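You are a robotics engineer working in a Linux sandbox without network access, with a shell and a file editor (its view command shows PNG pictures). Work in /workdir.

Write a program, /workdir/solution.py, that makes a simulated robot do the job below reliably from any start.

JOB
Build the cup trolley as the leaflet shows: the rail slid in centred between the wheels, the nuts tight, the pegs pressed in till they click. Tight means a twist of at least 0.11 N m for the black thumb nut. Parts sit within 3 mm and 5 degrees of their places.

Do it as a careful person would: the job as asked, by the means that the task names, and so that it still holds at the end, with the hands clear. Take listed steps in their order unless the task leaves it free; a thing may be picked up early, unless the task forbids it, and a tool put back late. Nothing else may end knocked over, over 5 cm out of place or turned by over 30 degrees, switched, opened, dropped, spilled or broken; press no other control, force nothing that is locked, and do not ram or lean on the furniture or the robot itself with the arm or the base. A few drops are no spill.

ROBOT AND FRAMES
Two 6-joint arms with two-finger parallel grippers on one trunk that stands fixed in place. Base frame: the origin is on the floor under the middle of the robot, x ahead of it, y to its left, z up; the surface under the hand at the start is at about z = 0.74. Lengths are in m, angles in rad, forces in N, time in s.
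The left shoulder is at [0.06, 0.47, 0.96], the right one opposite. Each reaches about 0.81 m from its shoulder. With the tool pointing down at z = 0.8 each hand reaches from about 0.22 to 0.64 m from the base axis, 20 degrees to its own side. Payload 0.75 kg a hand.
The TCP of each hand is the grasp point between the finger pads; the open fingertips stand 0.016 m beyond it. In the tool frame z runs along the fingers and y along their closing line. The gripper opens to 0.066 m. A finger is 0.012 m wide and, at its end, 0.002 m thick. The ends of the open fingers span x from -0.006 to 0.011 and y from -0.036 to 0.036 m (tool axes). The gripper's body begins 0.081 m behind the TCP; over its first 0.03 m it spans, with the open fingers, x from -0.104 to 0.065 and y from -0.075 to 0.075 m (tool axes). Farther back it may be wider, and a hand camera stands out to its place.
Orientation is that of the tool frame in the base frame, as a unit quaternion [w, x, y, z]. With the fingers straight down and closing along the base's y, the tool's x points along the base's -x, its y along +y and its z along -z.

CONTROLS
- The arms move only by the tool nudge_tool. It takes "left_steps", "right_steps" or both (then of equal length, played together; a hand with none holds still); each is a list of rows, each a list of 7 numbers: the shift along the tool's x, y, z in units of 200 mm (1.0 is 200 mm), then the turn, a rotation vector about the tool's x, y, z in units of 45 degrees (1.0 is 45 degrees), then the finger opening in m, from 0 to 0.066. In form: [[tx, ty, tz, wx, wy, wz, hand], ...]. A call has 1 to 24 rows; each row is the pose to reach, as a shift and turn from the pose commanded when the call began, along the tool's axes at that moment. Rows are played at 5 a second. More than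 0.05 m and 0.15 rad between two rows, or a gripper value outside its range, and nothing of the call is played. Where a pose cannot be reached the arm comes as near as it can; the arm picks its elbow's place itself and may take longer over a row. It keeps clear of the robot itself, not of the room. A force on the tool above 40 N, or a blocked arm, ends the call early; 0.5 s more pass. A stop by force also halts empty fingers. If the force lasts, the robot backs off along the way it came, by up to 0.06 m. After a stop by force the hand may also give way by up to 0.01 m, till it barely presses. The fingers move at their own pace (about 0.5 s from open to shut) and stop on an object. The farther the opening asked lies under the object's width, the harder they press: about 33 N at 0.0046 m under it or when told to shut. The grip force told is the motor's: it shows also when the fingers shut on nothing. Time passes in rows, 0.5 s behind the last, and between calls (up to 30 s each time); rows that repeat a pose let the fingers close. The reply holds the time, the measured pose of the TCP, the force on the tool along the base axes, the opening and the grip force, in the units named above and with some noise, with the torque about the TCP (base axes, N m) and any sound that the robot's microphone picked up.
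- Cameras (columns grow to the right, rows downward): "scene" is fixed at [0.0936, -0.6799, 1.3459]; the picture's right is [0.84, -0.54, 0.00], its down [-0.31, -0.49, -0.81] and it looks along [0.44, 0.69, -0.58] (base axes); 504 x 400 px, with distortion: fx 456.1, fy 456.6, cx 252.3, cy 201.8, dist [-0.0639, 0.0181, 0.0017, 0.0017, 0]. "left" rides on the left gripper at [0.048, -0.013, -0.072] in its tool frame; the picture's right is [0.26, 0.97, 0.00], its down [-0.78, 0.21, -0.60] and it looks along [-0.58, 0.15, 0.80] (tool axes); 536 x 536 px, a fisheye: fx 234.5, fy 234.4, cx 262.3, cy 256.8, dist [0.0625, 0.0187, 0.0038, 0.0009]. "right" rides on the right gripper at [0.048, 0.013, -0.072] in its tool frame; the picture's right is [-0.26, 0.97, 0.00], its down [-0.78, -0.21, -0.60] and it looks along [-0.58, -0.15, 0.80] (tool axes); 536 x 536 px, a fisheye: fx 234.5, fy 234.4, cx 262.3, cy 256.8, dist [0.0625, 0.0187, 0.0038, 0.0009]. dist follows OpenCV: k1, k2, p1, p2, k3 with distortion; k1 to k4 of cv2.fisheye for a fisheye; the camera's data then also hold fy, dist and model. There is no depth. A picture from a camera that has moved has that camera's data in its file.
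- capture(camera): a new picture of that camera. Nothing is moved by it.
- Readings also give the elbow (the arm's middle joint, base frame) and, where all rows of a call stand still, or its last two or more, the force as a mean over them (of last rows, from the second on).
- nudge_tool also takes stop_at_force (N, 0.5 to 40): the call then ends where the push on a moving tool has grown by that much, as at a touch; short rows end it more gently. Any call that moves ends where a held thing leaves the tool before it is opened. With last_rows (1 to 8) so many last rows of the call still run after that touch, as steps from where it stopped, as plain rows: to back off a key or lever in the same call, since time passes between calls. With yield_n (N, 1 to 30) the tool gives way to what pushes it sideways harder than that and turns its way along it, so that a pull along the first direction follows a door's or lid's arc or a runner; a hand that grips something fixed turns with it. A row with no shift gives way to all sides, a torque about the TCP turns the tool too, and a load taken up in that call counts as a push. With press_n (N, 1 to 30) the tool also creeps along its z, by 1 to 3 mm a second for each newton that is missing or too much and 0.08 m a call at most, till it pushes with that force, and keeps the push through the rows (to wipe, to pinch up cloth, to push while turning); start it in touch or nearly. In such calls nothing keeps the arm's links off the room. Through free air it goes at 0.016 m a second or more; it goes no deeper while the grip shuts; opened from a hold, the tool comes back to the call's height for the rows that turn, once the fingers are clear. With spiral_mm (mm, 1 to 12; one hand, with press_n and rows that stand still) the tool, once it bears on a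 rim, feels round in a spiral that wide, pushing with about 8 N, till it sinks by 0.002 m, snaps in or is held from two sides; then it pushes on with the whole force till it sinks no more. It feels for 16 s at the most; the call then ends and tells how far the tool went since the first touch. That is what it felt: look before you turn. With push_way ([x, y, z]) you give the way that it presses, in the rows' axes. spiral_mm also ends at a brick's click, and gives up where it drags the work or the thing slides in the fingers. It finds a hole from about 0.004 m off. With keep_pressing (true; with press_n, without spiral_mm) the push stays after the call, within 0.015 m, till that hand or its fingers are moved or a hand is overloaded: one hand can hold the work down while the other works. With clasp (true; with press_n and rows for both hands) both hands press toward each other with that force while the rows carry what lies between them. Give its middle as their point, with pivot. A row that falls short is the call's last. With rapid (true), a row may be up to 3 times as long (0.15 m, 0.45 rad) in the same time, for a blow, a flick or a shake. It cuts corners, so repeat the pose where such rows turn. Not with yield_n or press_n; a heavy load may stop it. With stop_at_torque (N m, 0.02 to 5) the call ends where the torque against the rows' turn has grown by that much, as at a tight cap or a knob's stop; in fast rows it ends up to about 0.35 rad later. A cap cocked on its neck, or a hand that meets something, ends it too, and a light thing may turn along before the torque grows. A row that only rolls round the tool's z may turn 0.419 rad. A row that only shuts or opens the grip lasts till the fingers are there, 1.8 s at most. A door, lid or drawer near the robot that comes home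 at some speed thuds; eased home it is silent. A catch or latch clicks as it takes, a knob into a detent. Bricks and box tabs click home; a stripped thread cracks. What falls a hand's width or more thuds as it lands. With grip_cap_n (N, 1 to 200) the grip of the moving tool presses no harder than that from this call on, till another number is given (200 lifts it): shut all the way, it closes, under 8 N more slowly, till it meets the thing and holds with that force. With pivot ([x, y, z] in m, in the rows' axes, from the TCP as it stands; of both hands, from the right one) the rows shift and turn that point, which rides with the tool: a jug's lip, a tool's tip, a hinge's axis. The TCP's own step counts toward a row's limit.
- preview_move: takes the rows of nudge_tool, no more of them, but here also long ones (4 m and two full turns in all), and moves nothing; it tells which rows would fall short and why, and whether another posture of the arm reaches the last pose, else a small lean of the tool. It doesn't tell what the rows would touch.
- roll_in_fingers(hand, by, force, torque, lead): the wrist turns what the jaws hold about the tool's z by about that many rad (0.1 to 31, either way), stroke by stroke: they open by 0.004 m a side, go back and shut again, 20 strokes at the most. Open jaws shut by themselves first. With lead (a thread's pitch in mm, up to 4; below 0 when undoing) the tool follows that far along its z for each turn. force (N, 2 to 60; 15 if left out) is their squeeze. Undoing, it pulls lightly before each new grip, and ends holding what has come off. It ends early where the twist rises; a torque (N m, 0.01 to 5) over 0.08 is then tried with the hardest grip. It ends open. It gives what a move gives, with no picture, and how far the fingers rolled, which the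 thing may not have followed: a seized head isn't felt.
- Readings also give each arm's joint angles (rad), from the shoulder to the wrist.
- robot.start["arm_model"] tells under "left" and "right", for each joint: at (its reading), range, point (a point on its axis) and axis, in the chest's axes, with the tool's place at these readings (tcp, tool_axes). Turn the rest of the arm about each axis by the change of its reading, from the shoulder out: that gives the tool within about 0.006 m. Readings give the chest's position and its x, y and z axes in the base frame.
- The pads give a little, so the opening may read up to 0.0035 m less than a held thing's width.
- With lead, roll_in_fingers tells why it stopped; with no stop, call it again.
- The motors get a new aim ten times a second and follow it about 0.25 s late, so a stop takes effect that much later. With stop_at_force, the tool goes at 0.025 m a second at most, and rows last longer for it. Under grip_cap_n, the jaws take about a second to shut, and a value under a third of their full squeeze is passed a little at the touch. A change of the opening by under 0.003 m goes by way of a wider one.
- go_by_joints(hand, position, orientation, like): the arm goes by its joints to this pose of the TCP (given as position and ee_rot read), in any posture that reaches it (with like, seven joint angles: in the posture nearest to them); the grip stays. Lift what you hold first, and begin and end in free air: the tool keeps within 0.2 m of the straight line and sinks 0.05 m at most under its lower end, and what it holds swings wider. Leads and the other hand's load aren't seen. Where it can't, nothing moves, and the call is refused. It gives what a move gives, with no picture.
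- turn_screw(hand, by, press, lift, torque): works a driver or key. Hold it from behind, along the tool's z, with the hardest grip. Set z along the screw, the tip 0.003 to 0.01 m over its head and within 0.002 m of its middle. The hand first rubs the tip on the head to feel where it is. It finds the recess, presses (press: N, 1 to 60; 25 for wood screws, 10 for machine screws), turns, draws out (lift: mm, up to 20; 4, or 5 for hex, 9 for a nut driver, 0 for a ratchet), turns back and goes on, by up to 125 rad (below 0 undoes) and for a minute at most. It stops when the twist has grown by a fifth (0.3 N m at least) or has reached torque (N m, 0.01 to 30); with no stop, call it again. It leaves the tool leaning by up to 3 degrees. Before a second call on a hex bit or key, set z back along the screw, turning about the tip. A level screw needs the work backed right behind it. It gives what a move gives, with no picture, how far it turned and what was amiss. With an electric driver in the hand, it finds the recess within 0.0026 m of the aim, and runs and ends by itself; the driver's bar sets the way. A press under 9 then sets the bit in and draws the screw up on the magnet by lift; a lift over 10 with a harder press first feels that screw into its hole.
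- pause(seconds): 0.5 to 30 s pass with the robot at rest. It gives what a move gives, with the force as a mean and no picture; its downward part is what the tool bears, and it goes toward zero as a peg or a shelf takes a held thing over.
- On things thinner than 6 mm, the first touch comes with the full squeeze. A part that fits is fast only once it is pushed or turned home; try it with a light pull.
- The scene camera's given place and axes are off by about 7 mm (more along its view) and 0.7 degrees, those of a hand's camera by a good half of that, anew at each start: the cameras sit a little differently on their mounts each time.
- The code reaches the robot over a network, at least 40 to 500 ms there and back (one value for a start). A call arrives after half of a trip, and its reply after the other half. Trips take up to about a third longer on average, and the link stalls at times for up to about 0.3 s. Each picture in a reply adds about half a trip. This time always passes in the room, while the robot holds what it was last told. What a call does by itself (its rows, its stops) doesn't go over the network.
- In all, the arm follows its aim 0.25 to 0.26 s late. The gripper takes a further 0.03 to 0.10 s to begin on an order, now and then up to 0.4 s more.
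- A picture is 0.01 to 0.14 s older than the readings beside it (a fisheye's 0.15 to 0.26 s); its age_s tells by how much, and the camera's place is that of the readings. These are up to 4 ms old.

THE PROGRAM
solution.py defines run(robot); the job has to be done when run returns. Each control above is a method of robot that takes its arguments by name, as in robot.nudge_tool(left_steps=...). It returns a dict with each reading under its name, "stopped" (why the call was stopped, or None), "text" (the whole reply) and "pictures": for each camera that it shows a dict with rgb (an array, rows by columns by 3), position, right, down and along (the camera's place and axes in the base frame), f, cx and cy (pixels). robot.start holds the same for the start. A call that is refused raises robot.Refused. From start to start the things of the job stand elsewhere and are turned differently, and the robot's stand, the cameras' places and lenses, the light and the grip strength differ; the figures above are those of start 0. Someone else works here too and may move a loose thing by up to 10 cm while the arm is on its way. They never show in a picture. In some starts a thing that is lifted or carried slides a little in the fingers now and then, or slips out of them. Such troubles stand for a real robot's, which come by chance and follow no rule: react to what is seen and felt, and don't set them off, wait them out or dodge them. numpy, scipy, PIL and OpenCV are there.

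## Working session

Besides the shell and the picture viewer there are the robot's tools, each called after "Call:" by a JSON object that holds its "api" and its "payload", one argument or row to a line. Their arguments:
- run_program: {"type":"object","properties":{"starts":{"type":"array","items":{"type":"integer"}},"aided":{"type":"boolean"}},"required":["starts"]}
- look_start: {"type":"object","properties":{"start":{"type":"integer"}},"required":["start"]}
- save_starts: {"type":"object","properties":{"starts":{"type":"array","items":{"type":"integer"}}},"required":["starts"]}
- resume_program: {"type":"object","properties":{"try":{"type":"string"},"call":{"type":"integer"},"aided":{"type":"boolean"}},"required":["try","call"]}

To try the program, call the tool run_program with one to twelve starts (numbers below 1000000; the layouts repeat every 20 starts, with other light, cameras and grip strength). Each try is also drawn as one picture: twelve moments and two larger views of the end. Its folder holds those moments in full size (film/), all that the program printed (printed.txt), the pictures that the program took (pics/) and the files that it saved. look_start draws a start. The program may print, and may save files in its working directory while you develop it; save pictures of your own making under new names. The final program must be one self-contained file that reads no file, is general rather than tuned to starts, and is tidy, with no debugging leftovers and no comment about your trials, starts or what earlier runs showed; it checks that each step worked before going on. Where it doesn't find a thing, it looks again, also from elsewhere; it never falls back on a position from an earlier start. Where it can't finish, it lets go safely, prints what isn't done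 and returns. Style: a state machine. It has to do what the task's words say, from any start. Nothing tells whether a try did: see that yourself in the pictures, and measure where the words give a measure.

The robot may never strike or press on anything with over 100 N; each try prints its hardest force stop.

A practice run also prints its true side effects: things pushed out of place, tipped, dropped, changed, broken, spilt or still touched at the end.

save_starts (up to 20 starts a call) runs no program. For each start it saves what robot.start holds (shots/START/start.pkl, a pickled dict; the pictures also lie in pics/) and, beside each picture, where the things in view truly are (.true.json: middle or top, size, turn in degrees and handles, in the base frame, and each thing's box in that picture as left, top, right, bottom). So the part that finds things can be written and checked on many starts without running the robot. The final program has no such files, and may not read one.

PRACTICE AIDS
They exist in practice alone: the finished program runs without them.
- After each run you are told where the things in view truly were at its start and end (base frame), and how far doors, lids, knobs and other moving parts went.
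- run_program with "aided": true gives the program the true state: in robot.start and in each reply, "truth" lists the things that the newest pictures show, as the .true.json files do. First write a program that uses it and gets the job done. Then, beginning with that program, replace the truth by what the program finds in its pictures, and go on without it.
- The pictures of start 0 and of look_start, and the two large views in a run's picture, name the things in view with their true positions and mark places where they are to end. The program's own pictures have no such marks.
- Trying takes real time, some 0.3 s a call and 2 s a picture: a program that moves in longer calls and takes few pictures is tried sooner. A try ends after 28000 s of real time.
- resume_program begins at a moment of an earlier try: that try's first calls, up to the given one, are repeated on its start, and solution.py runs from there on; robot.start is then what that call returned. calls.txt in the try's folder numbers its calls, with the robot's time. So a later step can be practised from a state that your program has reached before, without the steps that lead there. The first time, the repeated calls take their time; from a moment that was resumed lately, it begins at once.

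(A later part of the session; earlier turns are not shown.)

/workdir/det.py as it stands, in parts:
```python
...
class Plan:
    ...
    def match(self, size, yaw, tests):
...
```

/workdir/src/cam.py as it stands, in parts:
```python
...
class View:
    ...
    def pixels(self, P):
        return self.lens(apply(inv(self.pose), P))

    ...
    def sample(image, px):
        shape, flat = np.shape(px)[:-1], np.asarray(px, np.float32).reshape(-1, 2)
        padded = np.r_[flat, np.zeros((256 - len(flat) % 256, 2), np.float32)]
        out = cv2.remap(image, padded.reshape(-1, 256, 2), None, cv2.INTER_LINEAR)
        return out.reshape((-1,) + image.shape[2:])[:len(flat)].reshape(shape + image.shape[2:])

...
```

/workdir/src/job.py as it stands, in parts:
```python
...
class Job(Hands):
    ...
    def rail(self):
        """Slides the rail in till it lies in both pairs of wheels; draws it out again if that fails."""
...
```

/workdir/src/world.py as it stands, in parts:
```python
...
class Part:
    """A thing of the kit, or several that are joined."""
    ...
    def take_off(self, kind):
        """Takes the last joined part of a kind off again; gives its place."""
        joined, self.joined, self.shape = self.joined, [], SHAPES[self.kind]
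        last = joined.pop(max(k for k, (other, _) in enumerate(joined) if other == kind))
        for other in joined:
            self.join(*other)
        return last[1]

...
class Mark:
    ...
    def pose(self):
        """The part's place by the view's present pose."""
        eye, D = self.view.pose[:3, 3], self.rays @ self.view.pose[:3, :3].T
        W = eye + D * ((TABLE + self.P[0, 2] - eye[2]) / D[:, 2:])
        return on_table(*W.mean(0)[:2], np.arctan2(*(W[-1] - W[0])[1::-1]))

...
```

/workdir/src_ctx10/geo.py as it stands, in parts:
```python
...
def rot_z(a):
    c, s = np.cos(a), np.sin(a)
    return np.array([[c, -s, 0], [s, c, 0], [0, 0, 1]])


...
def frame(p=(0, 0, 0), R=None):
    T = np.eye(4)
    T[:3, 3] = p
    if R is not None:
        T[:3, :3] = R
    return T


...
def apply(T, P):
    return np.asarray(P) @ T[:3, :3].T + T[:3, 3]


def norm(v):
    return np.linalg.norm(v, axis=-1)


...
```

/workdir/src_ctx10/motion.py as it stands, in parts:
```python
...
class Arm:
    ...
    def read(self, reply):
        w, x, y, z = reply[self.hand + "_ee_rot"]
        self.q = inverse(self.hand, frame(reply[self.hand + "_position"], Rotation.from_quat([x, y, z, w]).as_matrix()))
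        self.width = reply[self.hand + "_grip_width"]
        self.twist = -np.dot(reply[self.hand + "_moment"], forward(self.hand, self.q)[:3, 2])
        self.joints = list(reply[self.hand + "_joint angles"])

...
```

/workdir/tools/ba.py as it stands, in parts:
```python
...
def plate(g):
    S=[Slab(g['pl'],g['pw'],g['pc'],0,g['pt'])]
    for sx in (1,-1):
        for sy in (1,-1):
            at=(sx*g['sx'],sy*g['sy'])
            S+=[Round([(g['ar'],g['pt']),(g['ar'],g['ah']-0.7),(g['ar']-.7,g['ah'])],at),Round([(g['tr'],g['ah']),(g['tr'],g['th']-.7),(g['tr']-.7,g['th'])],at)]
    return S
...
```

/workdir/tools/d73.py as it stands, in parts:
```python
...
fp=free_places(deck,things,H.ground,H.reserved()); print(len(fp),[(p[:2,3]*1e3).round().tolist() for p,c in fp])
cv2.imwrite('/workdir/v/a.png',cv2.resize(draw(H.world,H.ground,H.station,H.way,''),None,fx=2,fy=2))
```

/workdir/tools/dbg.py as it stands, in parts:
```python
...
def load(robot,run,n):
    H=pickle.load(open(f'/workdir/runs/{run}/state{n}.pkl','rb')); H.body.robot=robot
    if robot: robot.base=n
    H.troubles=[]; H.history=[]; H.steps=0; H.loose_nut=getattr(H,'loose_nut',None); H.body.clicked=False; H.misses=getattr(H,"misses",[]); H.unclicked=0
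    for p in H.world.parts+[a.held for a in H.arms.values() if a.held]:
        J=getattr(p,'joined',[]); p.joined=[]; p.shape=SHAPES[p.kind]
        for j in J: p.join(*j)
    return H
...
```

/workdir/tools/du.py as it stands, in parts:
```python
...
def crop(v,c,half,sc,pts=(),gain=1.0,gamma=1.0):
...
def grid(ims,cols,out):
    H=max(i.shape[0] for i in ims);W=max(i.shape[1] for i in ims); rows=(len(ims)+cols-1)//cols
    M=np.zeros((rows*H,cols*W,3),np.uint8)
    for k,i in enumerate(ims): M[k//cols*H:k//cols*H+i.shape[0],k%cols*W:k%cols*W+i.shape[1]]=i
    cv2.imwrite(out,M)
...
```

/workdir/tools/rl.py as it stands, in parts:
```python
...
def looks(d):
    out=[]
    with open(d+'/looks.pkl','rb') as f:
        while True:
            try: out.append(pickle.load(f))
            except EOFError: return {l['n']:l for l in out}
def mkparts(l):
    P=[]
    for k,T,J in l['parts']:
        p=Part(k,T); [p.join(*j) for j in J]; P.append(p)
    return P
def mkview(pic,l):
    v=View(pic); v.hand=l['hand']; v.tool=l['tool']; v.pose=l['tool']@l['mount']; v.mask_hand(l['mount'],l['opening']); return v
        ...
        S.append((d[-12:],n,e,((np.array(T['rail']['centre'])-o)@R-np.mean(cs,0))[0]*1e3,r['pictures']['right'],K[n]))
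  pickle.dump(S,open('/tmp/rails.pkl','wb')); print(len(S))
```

```bash
cd /workdir; cat src/motion.py; cat src/kin.py
```

```text
from survey import *


# ---------------------------------------------------------------- moving the arms

GIVE = 1e-3 * np.array([3, 5.6, 2.3, 8, 4.5, 70])  # of each joint, in rad for a N m
LAGS = 1e-3 * np.array([  # of each joint, turning forward and backward: unloaded, and by the lean of upper arm, forearm and hand
    [(-2.2, 0, 0, 0), (-8.2, 8.7, 7.3, 3.7), (-2.5, 0, 1.6, -1.1), (-1.5, 0, 0, 0), (-1.6, 0, 0, 4.5), (-2.7, 0, 0, 0)],
    [(2.7, 0, 0, 0), (10.1, 29, 17.5, 5.1), (8.1, 0, 3.9, -1.6), (1.7, 0, 0, 0), (3.9, 0, 0, 6.2), (1.5, 0, 0, 0)]])
LOADS = {"rail": 0.8e-3, "deck": 2.4e-3}


class Trouble(Exception):
    """A step that didn't work out, but may be tried again."""


def line(A, B, step=0.03, turn=0.12):
    """Poses on the straight way from A to B, without A."""
    d = gap(A, B)
    n = int(max(1, np.ceil(norm(d[:3]) / step), np.ceil(norm(d[3:]) / turn)))
    return [nudged(A, d * k / n) for k in range(1, n + 1)]


def twisted(poses, point, angle):
    """The same poses, turned to and fro about the upright through a point."""
    swings = angle * np.sin(np.linspace(0, np.pi * max(1, round(len(poses) / 4)), len(poses) + 1)[1:])
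    return [frame(point) @ frame(R=rot_z(swing)) @ frame(-point) @ T for T, swing in zip(poses, swings)]


def wiggled(T, radius):
    """Poses that lead the fingertips, from the wrist, round a widening spiral about a pose and back to it."""
    sizes, back = np.r_[np.linspace(0.25, 1, 13), np.ones(6), 0.6, 0.3, 0] * radius / HAND, frame((0, 0, -HAND))
    return [T @ back @ frame(R=spin((size * np.cos(k), size * np.sin(k), 0))) @ inv(back) for k, size in enumerate(sizes)]


class Arm:
    """One arm: what it reads, what it was last told, and what it holds."""

    def __init__(self, hand, calibration, reply):
        self.hand, self.calibration = hand, calibration
        self.read(reply)
        self.aim, self.exact, self.opening = self.q.copy(), False, OPEN
        self.learnt = np.zeros((2, 6))
        self.held, self.grip, self.grasp = None, None, None

    def read(self, reply):
        w, x, y, z = reply[self.hand + "_ee_rot"]
        self.q = inverse(self.hand, frame(reply[self.hand + "_position"], Rotation.from_quat([x, y, z, w]).as_matrix()))
        self.width = reply[self.hand + "_grip_width"]
        self.twist = -np.dot(reply[self.hand + "_moment"], forward(self.hand, self.q)[:3, 2])
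        self.joints = list(reply[self.hand + "_joint angles"])

    @property
    def tool(self):
        return self.calibration.tool(self.q)

    def reaches(self, T):
        q = self.calibration.reading(T)
        return np.abs(q - np.clip(q, *LIMITS)).max() < 0.5 * DEG

    def lags(self, q):
        """How far each joint reads from its command while it turns forward, and backward."""
        leans = np.sin([np.pi / 2, q[1] + 0.2, q[1] + q[2], q[1] + q[2] + q[4]])
        levers = np.array([norm(UPPER_ARM) * leans[1], 0]) + FOREARM * leans[2]
        lags = LAGS @ leans + self.learnt
        lags[:, 1:3] += LOADS.get(self.held and self.held.kind, 0) * np.array([[5, 2], [10, 6]]) * levers
        ahead, back = lags
        return (ahead + back) / 2 + np.outer((-0.5, 0.5), np.maximum(back - ahead, 2e-3))

    def commands(self, readings):
        """Joint commands that lead through these readings in spite of friction, and each joint's last way."""
        last, way, out = self.q.copy(), np.zeros(6), []
        for q in readings:
            moving = np.abs(q - last) > 7e-4
            way[moving], last[moving] = np.sign(q - last)[moving], q[moving]
            ahead, back = self.lags(q)
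            out.append(last - (ahead + back) / 2 - way * (ahead - back) / 2)
        return out, way

    def learn(self, q, way):
        """Corrects the lags by how far the joints came to rest from a reading that was meant."""
        miss = np.clip(self.q - q, -0.006, 0.006)
        self.learnt += 0.1 * miss * np.array([way > 0, way < 0])

    def rows(self, commands):
        """The rows of nudge_tool for joint commands."""
        back = inv(forward(self.hand, self.aim))
        steps = [back @ forward(self.hand, command) for command in commands]
        return [[float(v) for v in np.r_[T[:3, 3] / 0.2, turn_of(T[:3, :3]) / (45 * DEG), self.opening]] for T in steps]


class Body:
    """The robot: both arms and their cameras."""

    def __init__(self, robot, world):
        self.robot, self.world = robot, world
        self.arms = {hand: Arm(hand, world.arms[hand], robot.start) for hand in SIDE}
        self.reply, self.clicked = None, False

    def call(self, control, **arguments):
        try:
            self.reply = getattr(self.robot, control)(**arguments)
        except self.robot.Refused as refusal:
            raise Trouble(f"a move was refused ({refusal})")
        heard = " ".join(text for text in self.reply["text"].splitlines() if text.startswith("heard"))
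        self.clicked |= "snap" in heard or "click" in heard
        if heard:  # dev
            print("  ", heard)  # dev
        for arm in self.arms.values():
            arm.read(self.reply)
        return self.reply

    def lose_track(self, arm):
        """After a call that moved the command by itself, that is taken to lie where the arm rests."""
        arm.aim, arm.exact = arm.q - arm.lags(arm.q).mean(0), False

    def retrack(self, arm):
        """Sets the command to a known pose near the present one; needs free air."""
        if not arm.exact:
            aim = arm.q - arm.lags(arm.q).mean(0)
            T = forward(arm.hand, aim)
            x, y, z, w = Rotation.from_matrix(T[:3, :3]).as_quat().tolist()
            self.call("go_by_joints", hand=arm.hand, position=T[:3, 3].tolist(), orientation=[w, x, y, z], like=arm.joints)
            arm.aim, arm.exact = aim, True

    def send(self, arm, commands, **options):
        """Plays joint commands; steps that are too long for a row are split."""
        fine, ahead = [arm.aim], list(np.clip(commands, *LIMITS))
        while ahead:
            d = gap(forward(arm.hand, fine[-1]), forward(arm.hand, ahead[0]))
            if norm(d[:3]) > 0.047 or norm(d[3:]) > 0.142 or np.abs(ahead[0] - fine[-1]).max() > 0.3:
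                ahead.insert(0, (fine[-1] + ahead[0]) / 2)
            else:
                fine.append(ahead.pop(0))
        for k in range(1, len(fine), 24):
            batch = fine[k:k + 24]
            self.call("nudge_tool", **{arm.hand + "_steps": arm.rows(batch)}, **options)
            arm.aim = batch[-1]
            if self.reply["stopped"]:
                self.lose_track(arm)
                if "left the tool" in self.reply["stopped"] and arm.held:
                    raise Trouble(f"the {arm.held.kind} slipped out of the fingers")
                return False
        return True

    def press(self, arm, poses, forces):
        """Leads the tool through true poses while it pushes straight down with a force, or one for each."""
        readings = [arm.calibration.reading(T) for T in poses]
        per_newton = -GIVE * jacobian(arm.hand, readings[-1])[2]
        commands = list(arm.commands(readings)[0] + np.outer(forces, per_newton))
        return self.send(arm, commands + commands[-1:])

    def follow(self, arm, poses, rest=2, free=True, **options):
        """Leads the tool through true poses, and leaves the joints without strain so that they don't creep."""
        readings = [arm.calibration.reading(T) for T in poses]
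        commands, way = arm.commands(readings)
        last = readings[-1]
        done = self.send(arm, commands + commands[-1:] * rest + [last - arm.lags(last).mean(0)] * (rest > 0), **options)
        if done and free and np.abs(arm.q - last).max() > 0.04:
            print("   lost track", (arm.q - last) / MM)  # dev
            self.lose_track(arm)
        elif done and free and rest:
            arm.learn(last, way)
        return done

    def go(self, arm, T, step=0.03, **options):
        if not arm.reaches(T):
            raise Trouble("the hand doesn't reach so far")
        return self.follow(arm, line(arm.tool, T, step), **options)

    def lift(self, arm, height, step=0.012):
        self.follow(arm, line(arm.tool, raised(arm.tool, height), step))

    def reach(self, arm, T, within=0.8 * MM, height=2 * MM, tries=2):
        """Corrects the tool's place till the readings agree with a pose."""
        for _ in range(tries):
            miss = gap(arm.tool, T)
            if norm(miss[:2]) < within and abs(miss[2]) < height and norm(miss[3:]) < 0.8 * DEG:
                break
            self.go(arm, T)

    def roll(self, arm, angle, step=0.4, rest=2, **options):
        """Turns the last joint alone to an angle."""
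        turns = np.linspace(0, angle - arm.aim[5], int(abs(angle - arm.aim[5]) / step) + 2)[1:]
        rows = [[0, 0, 0, 0, 0, float(turn / (45 * DEG)), arm.opening] for turn in turns]
        self.call("nudge_tool", **{arm.hand + "_steps": rows + rows[-1:] * rest}, **options)
        arm.aim = np.r_[arm.aim[:5], angle]
        if self.reply["stopped"]:
            self.lose_track(arm)

    def grip(self, arm, opening, rows=1, **options):
        arm.opening = float(np.clip(opening, 0, OPEN))
        return self.send(arm, [arm.aim] * rows, **options)

    def snap(self, arm):
        """A picture from the hand's camera, placed by the arm's calibration."""
        view = View(self.robot.capture(camera=arm.hand)["pictures"][arm.hand])
        view.hand, view.slip, view.opening = arm.hand, np.zeros(6), arm.width
        arm.q = view.q = inverse(arm.hand, view.pose @ inv(nominal_mount(arm.hand)))
        view.mask_hand(arm.calibration.mount, arm.width)
        self.world.locate(view)
        return view
from det import *


# ---------------------------------------------------------------- arm geometry

UPPER_ARM, FOREARM, HAND = np.array([0.05955, 0, 0.3]), 0.3, 0.1998
DOWN = np.diag([-1.0, 1.0, -1.0])
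LIMITS = DEG * np.array([(-170, -100, 24, -170, 5, -170), (170, 68.3, 170, 170, 120, 170)])


def shoulder(hand):
    return np.array([0.06, 0.47 * SIDE[hand], 0.96])


def forward(hand, q):
    """The tool's pose for waist, shoulder, elbow, forearm roll, wrist pitch and twist."""
    waist = rot_z(q[0])
    fore = waist @ rot_y(q[1] + q[2])
    R = fore @ rot_z(q[3]) @ rot_y(q[4]) @ rot_z(q[5])
    return frame(shoulder(hand) + waist @ rot_y(q[1]) @ UPPER_ARM + fore[:, 2] * FOREARM + R[:, 2] * HAND, R)


def wrist(hand, T):
    return T[:3, 3] - T[:3, 2] * HAND - shoulder(hand)


def inverse(hand, T):
    """The joint angles for a pose of the tool, or for the nearest one that the arm reaches."""
    w, upper, lean = wrist(hand, T), norm(UPPER_ARM), np.arctan2(UPPER_ARM[0], UPPER_ARM[2])
    bend = np.arccos(np.clip((w @ w - upper ** 2 - FOREARM ** 2) / (2 * upper * FOREARM), -1, 1))
    lift = np.arctan2(norm(w[:2]), w[2]) - np.arctan2(FOREARM * np.sin(bend), upper + FOREARM * np.cos(bend))
    waist = np.arctan2(w[1], w[0])
    M = (rot_z(waist) @ rot_y(lift + bend)).T @ T[:3, :3]
    return np.array([waist, lift - lean, bend + lean, np.arctan2(M[1, 2], M[0, 2]),
                     np.arccos(np.clip(M[2, 2], -1, 1)), np.arctan2(M[2, 1], -M[2, 0])])


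def jacobian(hand, q):
    T = forward(hand, q)
    return np.array([gap(T, forward(hand, q + d)) for d in 1e-6 * np.eye(6)]).T / 1e-6


def pointing(p, heading, tilt=0.0):
    """A pose with the fingers down, or tilted from there toward a heading."""
    return frame(p, rot_z(heading) @ rot_y(-tilt) @ DOWN)


def bearing(hand, p):
    d = np.asarray(p)[:2] - shoulder(hand)[:2]
    return np.arctan2(d[1], d[0])


class Calibration:
    """How an arm's true joints and camera differ from what it reads."""

    def __init__(self, hand):
        self.hand, self.mount = hand, nominal_mount(hand)
        self.errors, self.slip = np.zeros(8), np.zeros(6)

    def prior(self):
        middle = (0.42, 0.15 * SIDE[self.hand], 0.85)
        q = inverse(self.hand, pointing(middle, bearing(self.hand, middle)))
        J = jacobian(self.hand, q)[:3] @ self.effects(q)
        spread = np.array([2.0, 2.0, 2.0, 3.0, 3.0, 2.2, 0.4, 0.8]) * DEG
        return np.linalg.inv(np.diag(spread ** -2) + J.T @ J / (5 * MM) ** 2)

    def effects(self, q):
        """Joint changes per error: six offsets, and the sag of shoulder and elbow under their load."""
        fore = np.sin(q[1] + q[2])
        sag = np.zeros((6, 2))
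        sag[1, 0], sag[2, 1] = np.sin(q[1] + 0.2) + 0.6 * fore - 1.2, fore - 1
        return np.c_[np.eye(6), sag]

    def tool(self, q, slip=None):
        """The true pose of the tool at a reading of the joints."""
        return nudged(forward(self.hand, q + self.effects(q) @ self.errors), self.slip if slip is None else slip)

    def reading(self, T):
        """What the joints read when the tool is truly at a pose."""
        q = inverse(self.hand, nudged(T, -self.slip))
        return q - self.effects(q) @ self.errors
```

```bash
cd /workdir; cp -r src src_ctx11; export PYTHONPATH=$PYTHONPATH:/workdir/tools OMP_NUM_THREADS=1 OPENBLAS_NUM_THREADS=1
cat > /tmp/r7.py <<'E'
from rl import *
S=pickle.load(open('/tmp/rails.pkl','rb')); ims=[]
print([(i,s[0][-3:],s[1],s[2],round(s[3],1)) for i,s in enumerate(S) if abs(s[2]-s[3])>1.1])
seen=set()
for d,n,e,t,pic,l in S[::-1]:
    if d in seen or len(seen)>=12: continue
    seen.add(d)
    P=mkparts(l); plate=[p for p in P if p.kind=='plate'][0]; v=mkview(pic,l); seat=plate.take_off('rail'); rail=Part('rail',plate.pose@frame((t*MM,0,seat[2,3])))
    c=v.pixels(apply(rail.pose,(-0.11,0,0.01)))
    im=crop(v,tuple(int(x) for x in c),60,3.2,[v.pixels(apply(rail.pose,[(-0.11,y,z) for y in(-0.0095,0.0095) for z in (0,0.02)]))],gamma=0.75); cv2.putText(im,f'{d[-3:]} {n} {e} {t:.1f}',(5,20),0,0.6,(0,255,255),2); ims.append(im)
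grid(ims,4,'/workdir/v/a.png')
E
python3 /tmp/r7.py; cat tools/du.py
```

```text
[(30, 't77', 624, -0.2, np.float64(1.0)), (38, 't79', 655, 0.7, np.float64(2.0)), (42, '101', 261, -42.0, np.float64(-40.8)), (55, '107', 235, -0.7, np.float64(-1.9)), (56, '107', 600, -0.7, np.float64(-2.4)), (57, '110', 253, -45.9, np.float64(-40.5)), (58, '110', 259, 1.8, np.float64(4.9)), (78, '124', 240, -38.9, np.float64(-41.3)), (79, '124', 246, 0.3, np.float64(-2.8)), (80, '124', 611, 1.0, np.float64(-3.1)), (89, '133', 615, -1.1, np.float64(0.0)), (90, '134', 252, -40.4, np.float64(-41.7)), (101, '137', 573, -0.3, np.float64(1.0))]
import sys; sys.path.insert(0,'/workdir/src')
import pickle, numpy as np, cv2, time, glob
np.set_printoptions(linewidth=200,suppress=True,precision=2)
NAME={'black axle plate':'plate','blue trolley deck':'deck','white rail wheel':'wheel','aluminium spacer':'spacer','black thumb nut':'nut','cork cup pad':'pad','slotted aluminium rail':'rail','yellow cup peg':'peg'}
def caps(run):
    return [e for e in pickle.load(open(f'/workdir/runs/{run}/log.pkl','rb')) if e['kind']=='cap']
def crop(v,c,half,sc,pts=(),gain=1.0,gamma=1.0):
    M=np.array([[sc,0,-(c[0]-half)*sc],[0,sc,-(c[1]-half)*sc]],float)
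    im=cv2.warpAffine(v.rgb[...,::-1].copy(),M,(int(2*half*sc),)*2,flags=cv2.INTER_CUBIC)
    im=(np.clip(im*gain/255,0,1)**gamma*255).astype(np.uint8).copy()
    cols=[(0,0,255),(0,255,0),(255,0,255),(255,255,0)]
    for k,P in enumerate(pts):
        for p in np.reshape(P,(-1,2)):
            q=M@[p[0],p[1],1]
            if abs(q).max()<5000: cv2.circle(im,(int(round(q[0]*8)),int(round(q[1]*8))),8 if sc>2.5 else 4,cols[k%4],-1,cv2.LINE_AA,3)
    return im
def grid(ims,cols,out):
    H=max(i.shape[0] for i in ims);W=max(i.shape[1] for i in ims); rows=(len(ims)+cols-1)//cols
    M=np.zeros((rows*H,cols*W,3),np.uint8)
    for k,i in enumerate(ims): M[k//cols*H:k//cols*H+i.shape[0],k%cols*W:k%cols*W+i.shape[1]]=i
    cv2.imwrite(out,M)
def alltruth(s):
    import json
    T={}
    for c in ['scene','left','right']:
        for t in json.load(open(f'/workdir/shots/{s%20}/pics/000_{c}.true.json'))['things']:
            if t['name'] in NAME: T[(t['name'],tuple(t['centre']))]=t
    return list(T.values())
```

View /workdir/v/a.png

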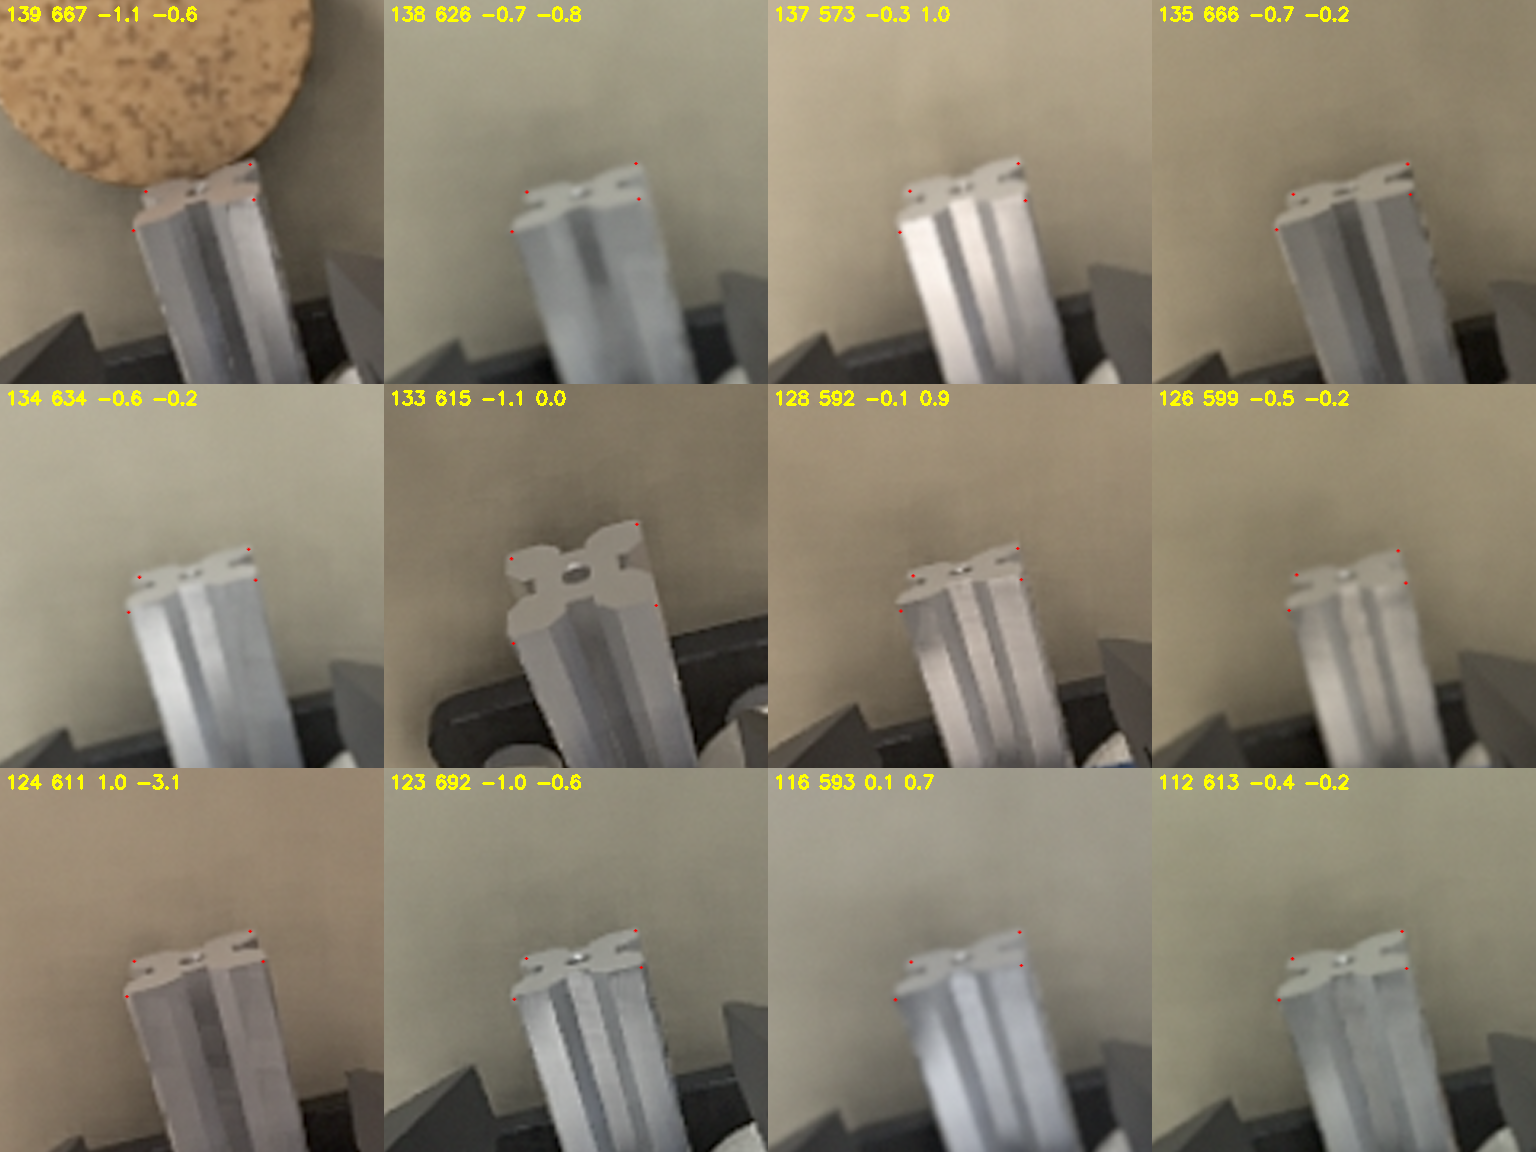

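```bash
cd /workdir; export PYTHONPATH=$PYTHONPATH:/workdir/tools OMP_NUM_THREADS=1 OPENBLAS_NUM_THREADS=1
cat > /tmp/r8.py <<'E'
from rl import *
S=pickle.load(open('/tmp/rails.pkl','rb')); ims=[]; A=[]
g=np.arange(-14,14.01,0.1)
for i,(d,n,e,t,pic,l) in enumerate(S):
    if abs(e-t)>1.1: continue
    P=mkparts(l); plate=[p for p in P if p.kind=='plate'][0]; v=mkview(pic,l); seat=plate.take_off('rail'); T=plate.pose@frame((e*MM-0.11,0,seat[2,3]+0.01))
    eye=apply(inv(T),v.pose[:3,3]); ang=np.arctan2(-eye[0],eye[2])/DEG
    Y,Z=np.meshgrid(-g,-g); W=apply(T,np.dstack([0*Y,Y,Z])*MM); im=v.sample(v.rgb,v.pixels(W))
    A.append((ang,im,d,n,eye))
A.sort(key=lambda a:-a[0]); print([round(a[0]) for a in A]); print(A[0][4],A[-1][4],A[len(A)//2][4])
for a in A[:11]:
    im=np.clip((a[1][...,::-1]-a[1].mean())*2.5+128,0,255).astype(np.uint8).copy(); cv2.putText(im,f'{a[2][-3:]} {a[0]:.0f}',(5,20),0,0.6,(0,255,255),2)
    for k in (-10,-5,0,5,10):
        for j in (-10,-5,0,5,10): cv2.circle(im,(140+10*k,140+10*j),1,(0,0,255),-1)
    ims.append(cv2.resize(im,None,fx=1.35,fy=1.35))
m=np.mean([a[1]/a[1].mean((0,1)) for a in A[:16]],0); im=np.clip((m[...,::-1]-1)*500+128,0,255).astype(np.uint8).copy()
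for k in (-10,-5,0,5,10):
        for j in (-10,-5,0,5,10): cv2.circle(im,(140+10*k,140+10*j),1,(0,0,255),-1)
ims.append(cv2.resize(im,None,fx=1.35,fy=1.35))
grid(ims,4,'/workdir/v/a.png')
E
python3 /tmp/r8.py
```

```text
[32, 31, 23, 19, 19, 18, 18, 18, 18, 18, 18, 18, 18, 18, 18, 18, 18, 17, 17, 17, 17, 17, 17, 17, 17, 17, 17, 17, 16, 16, 16, 16, 16, 16, 16, 16, 16, 16, 16, 16, 16, 16, 16, 16, 16, 16, 16, 16, 16, 16, 16, 16, 16, 16, 16, 15, 15, 15, 15, 15, 15, 15, 15, 15, 15, 15, 15, 15, 15, 15, 15, 15, 15, 15, 15, 15, 15, 15, 15, 15, 14, 14, 14, 14, 14, 14, 14, 14, 14, 14, 14, 14, 14, 14, 13, 13, 13]
[-0.1  0.   0.1] [-0.   0.   0.1] [-0.   0.   0.1]
```

View /workdir/v/a.png

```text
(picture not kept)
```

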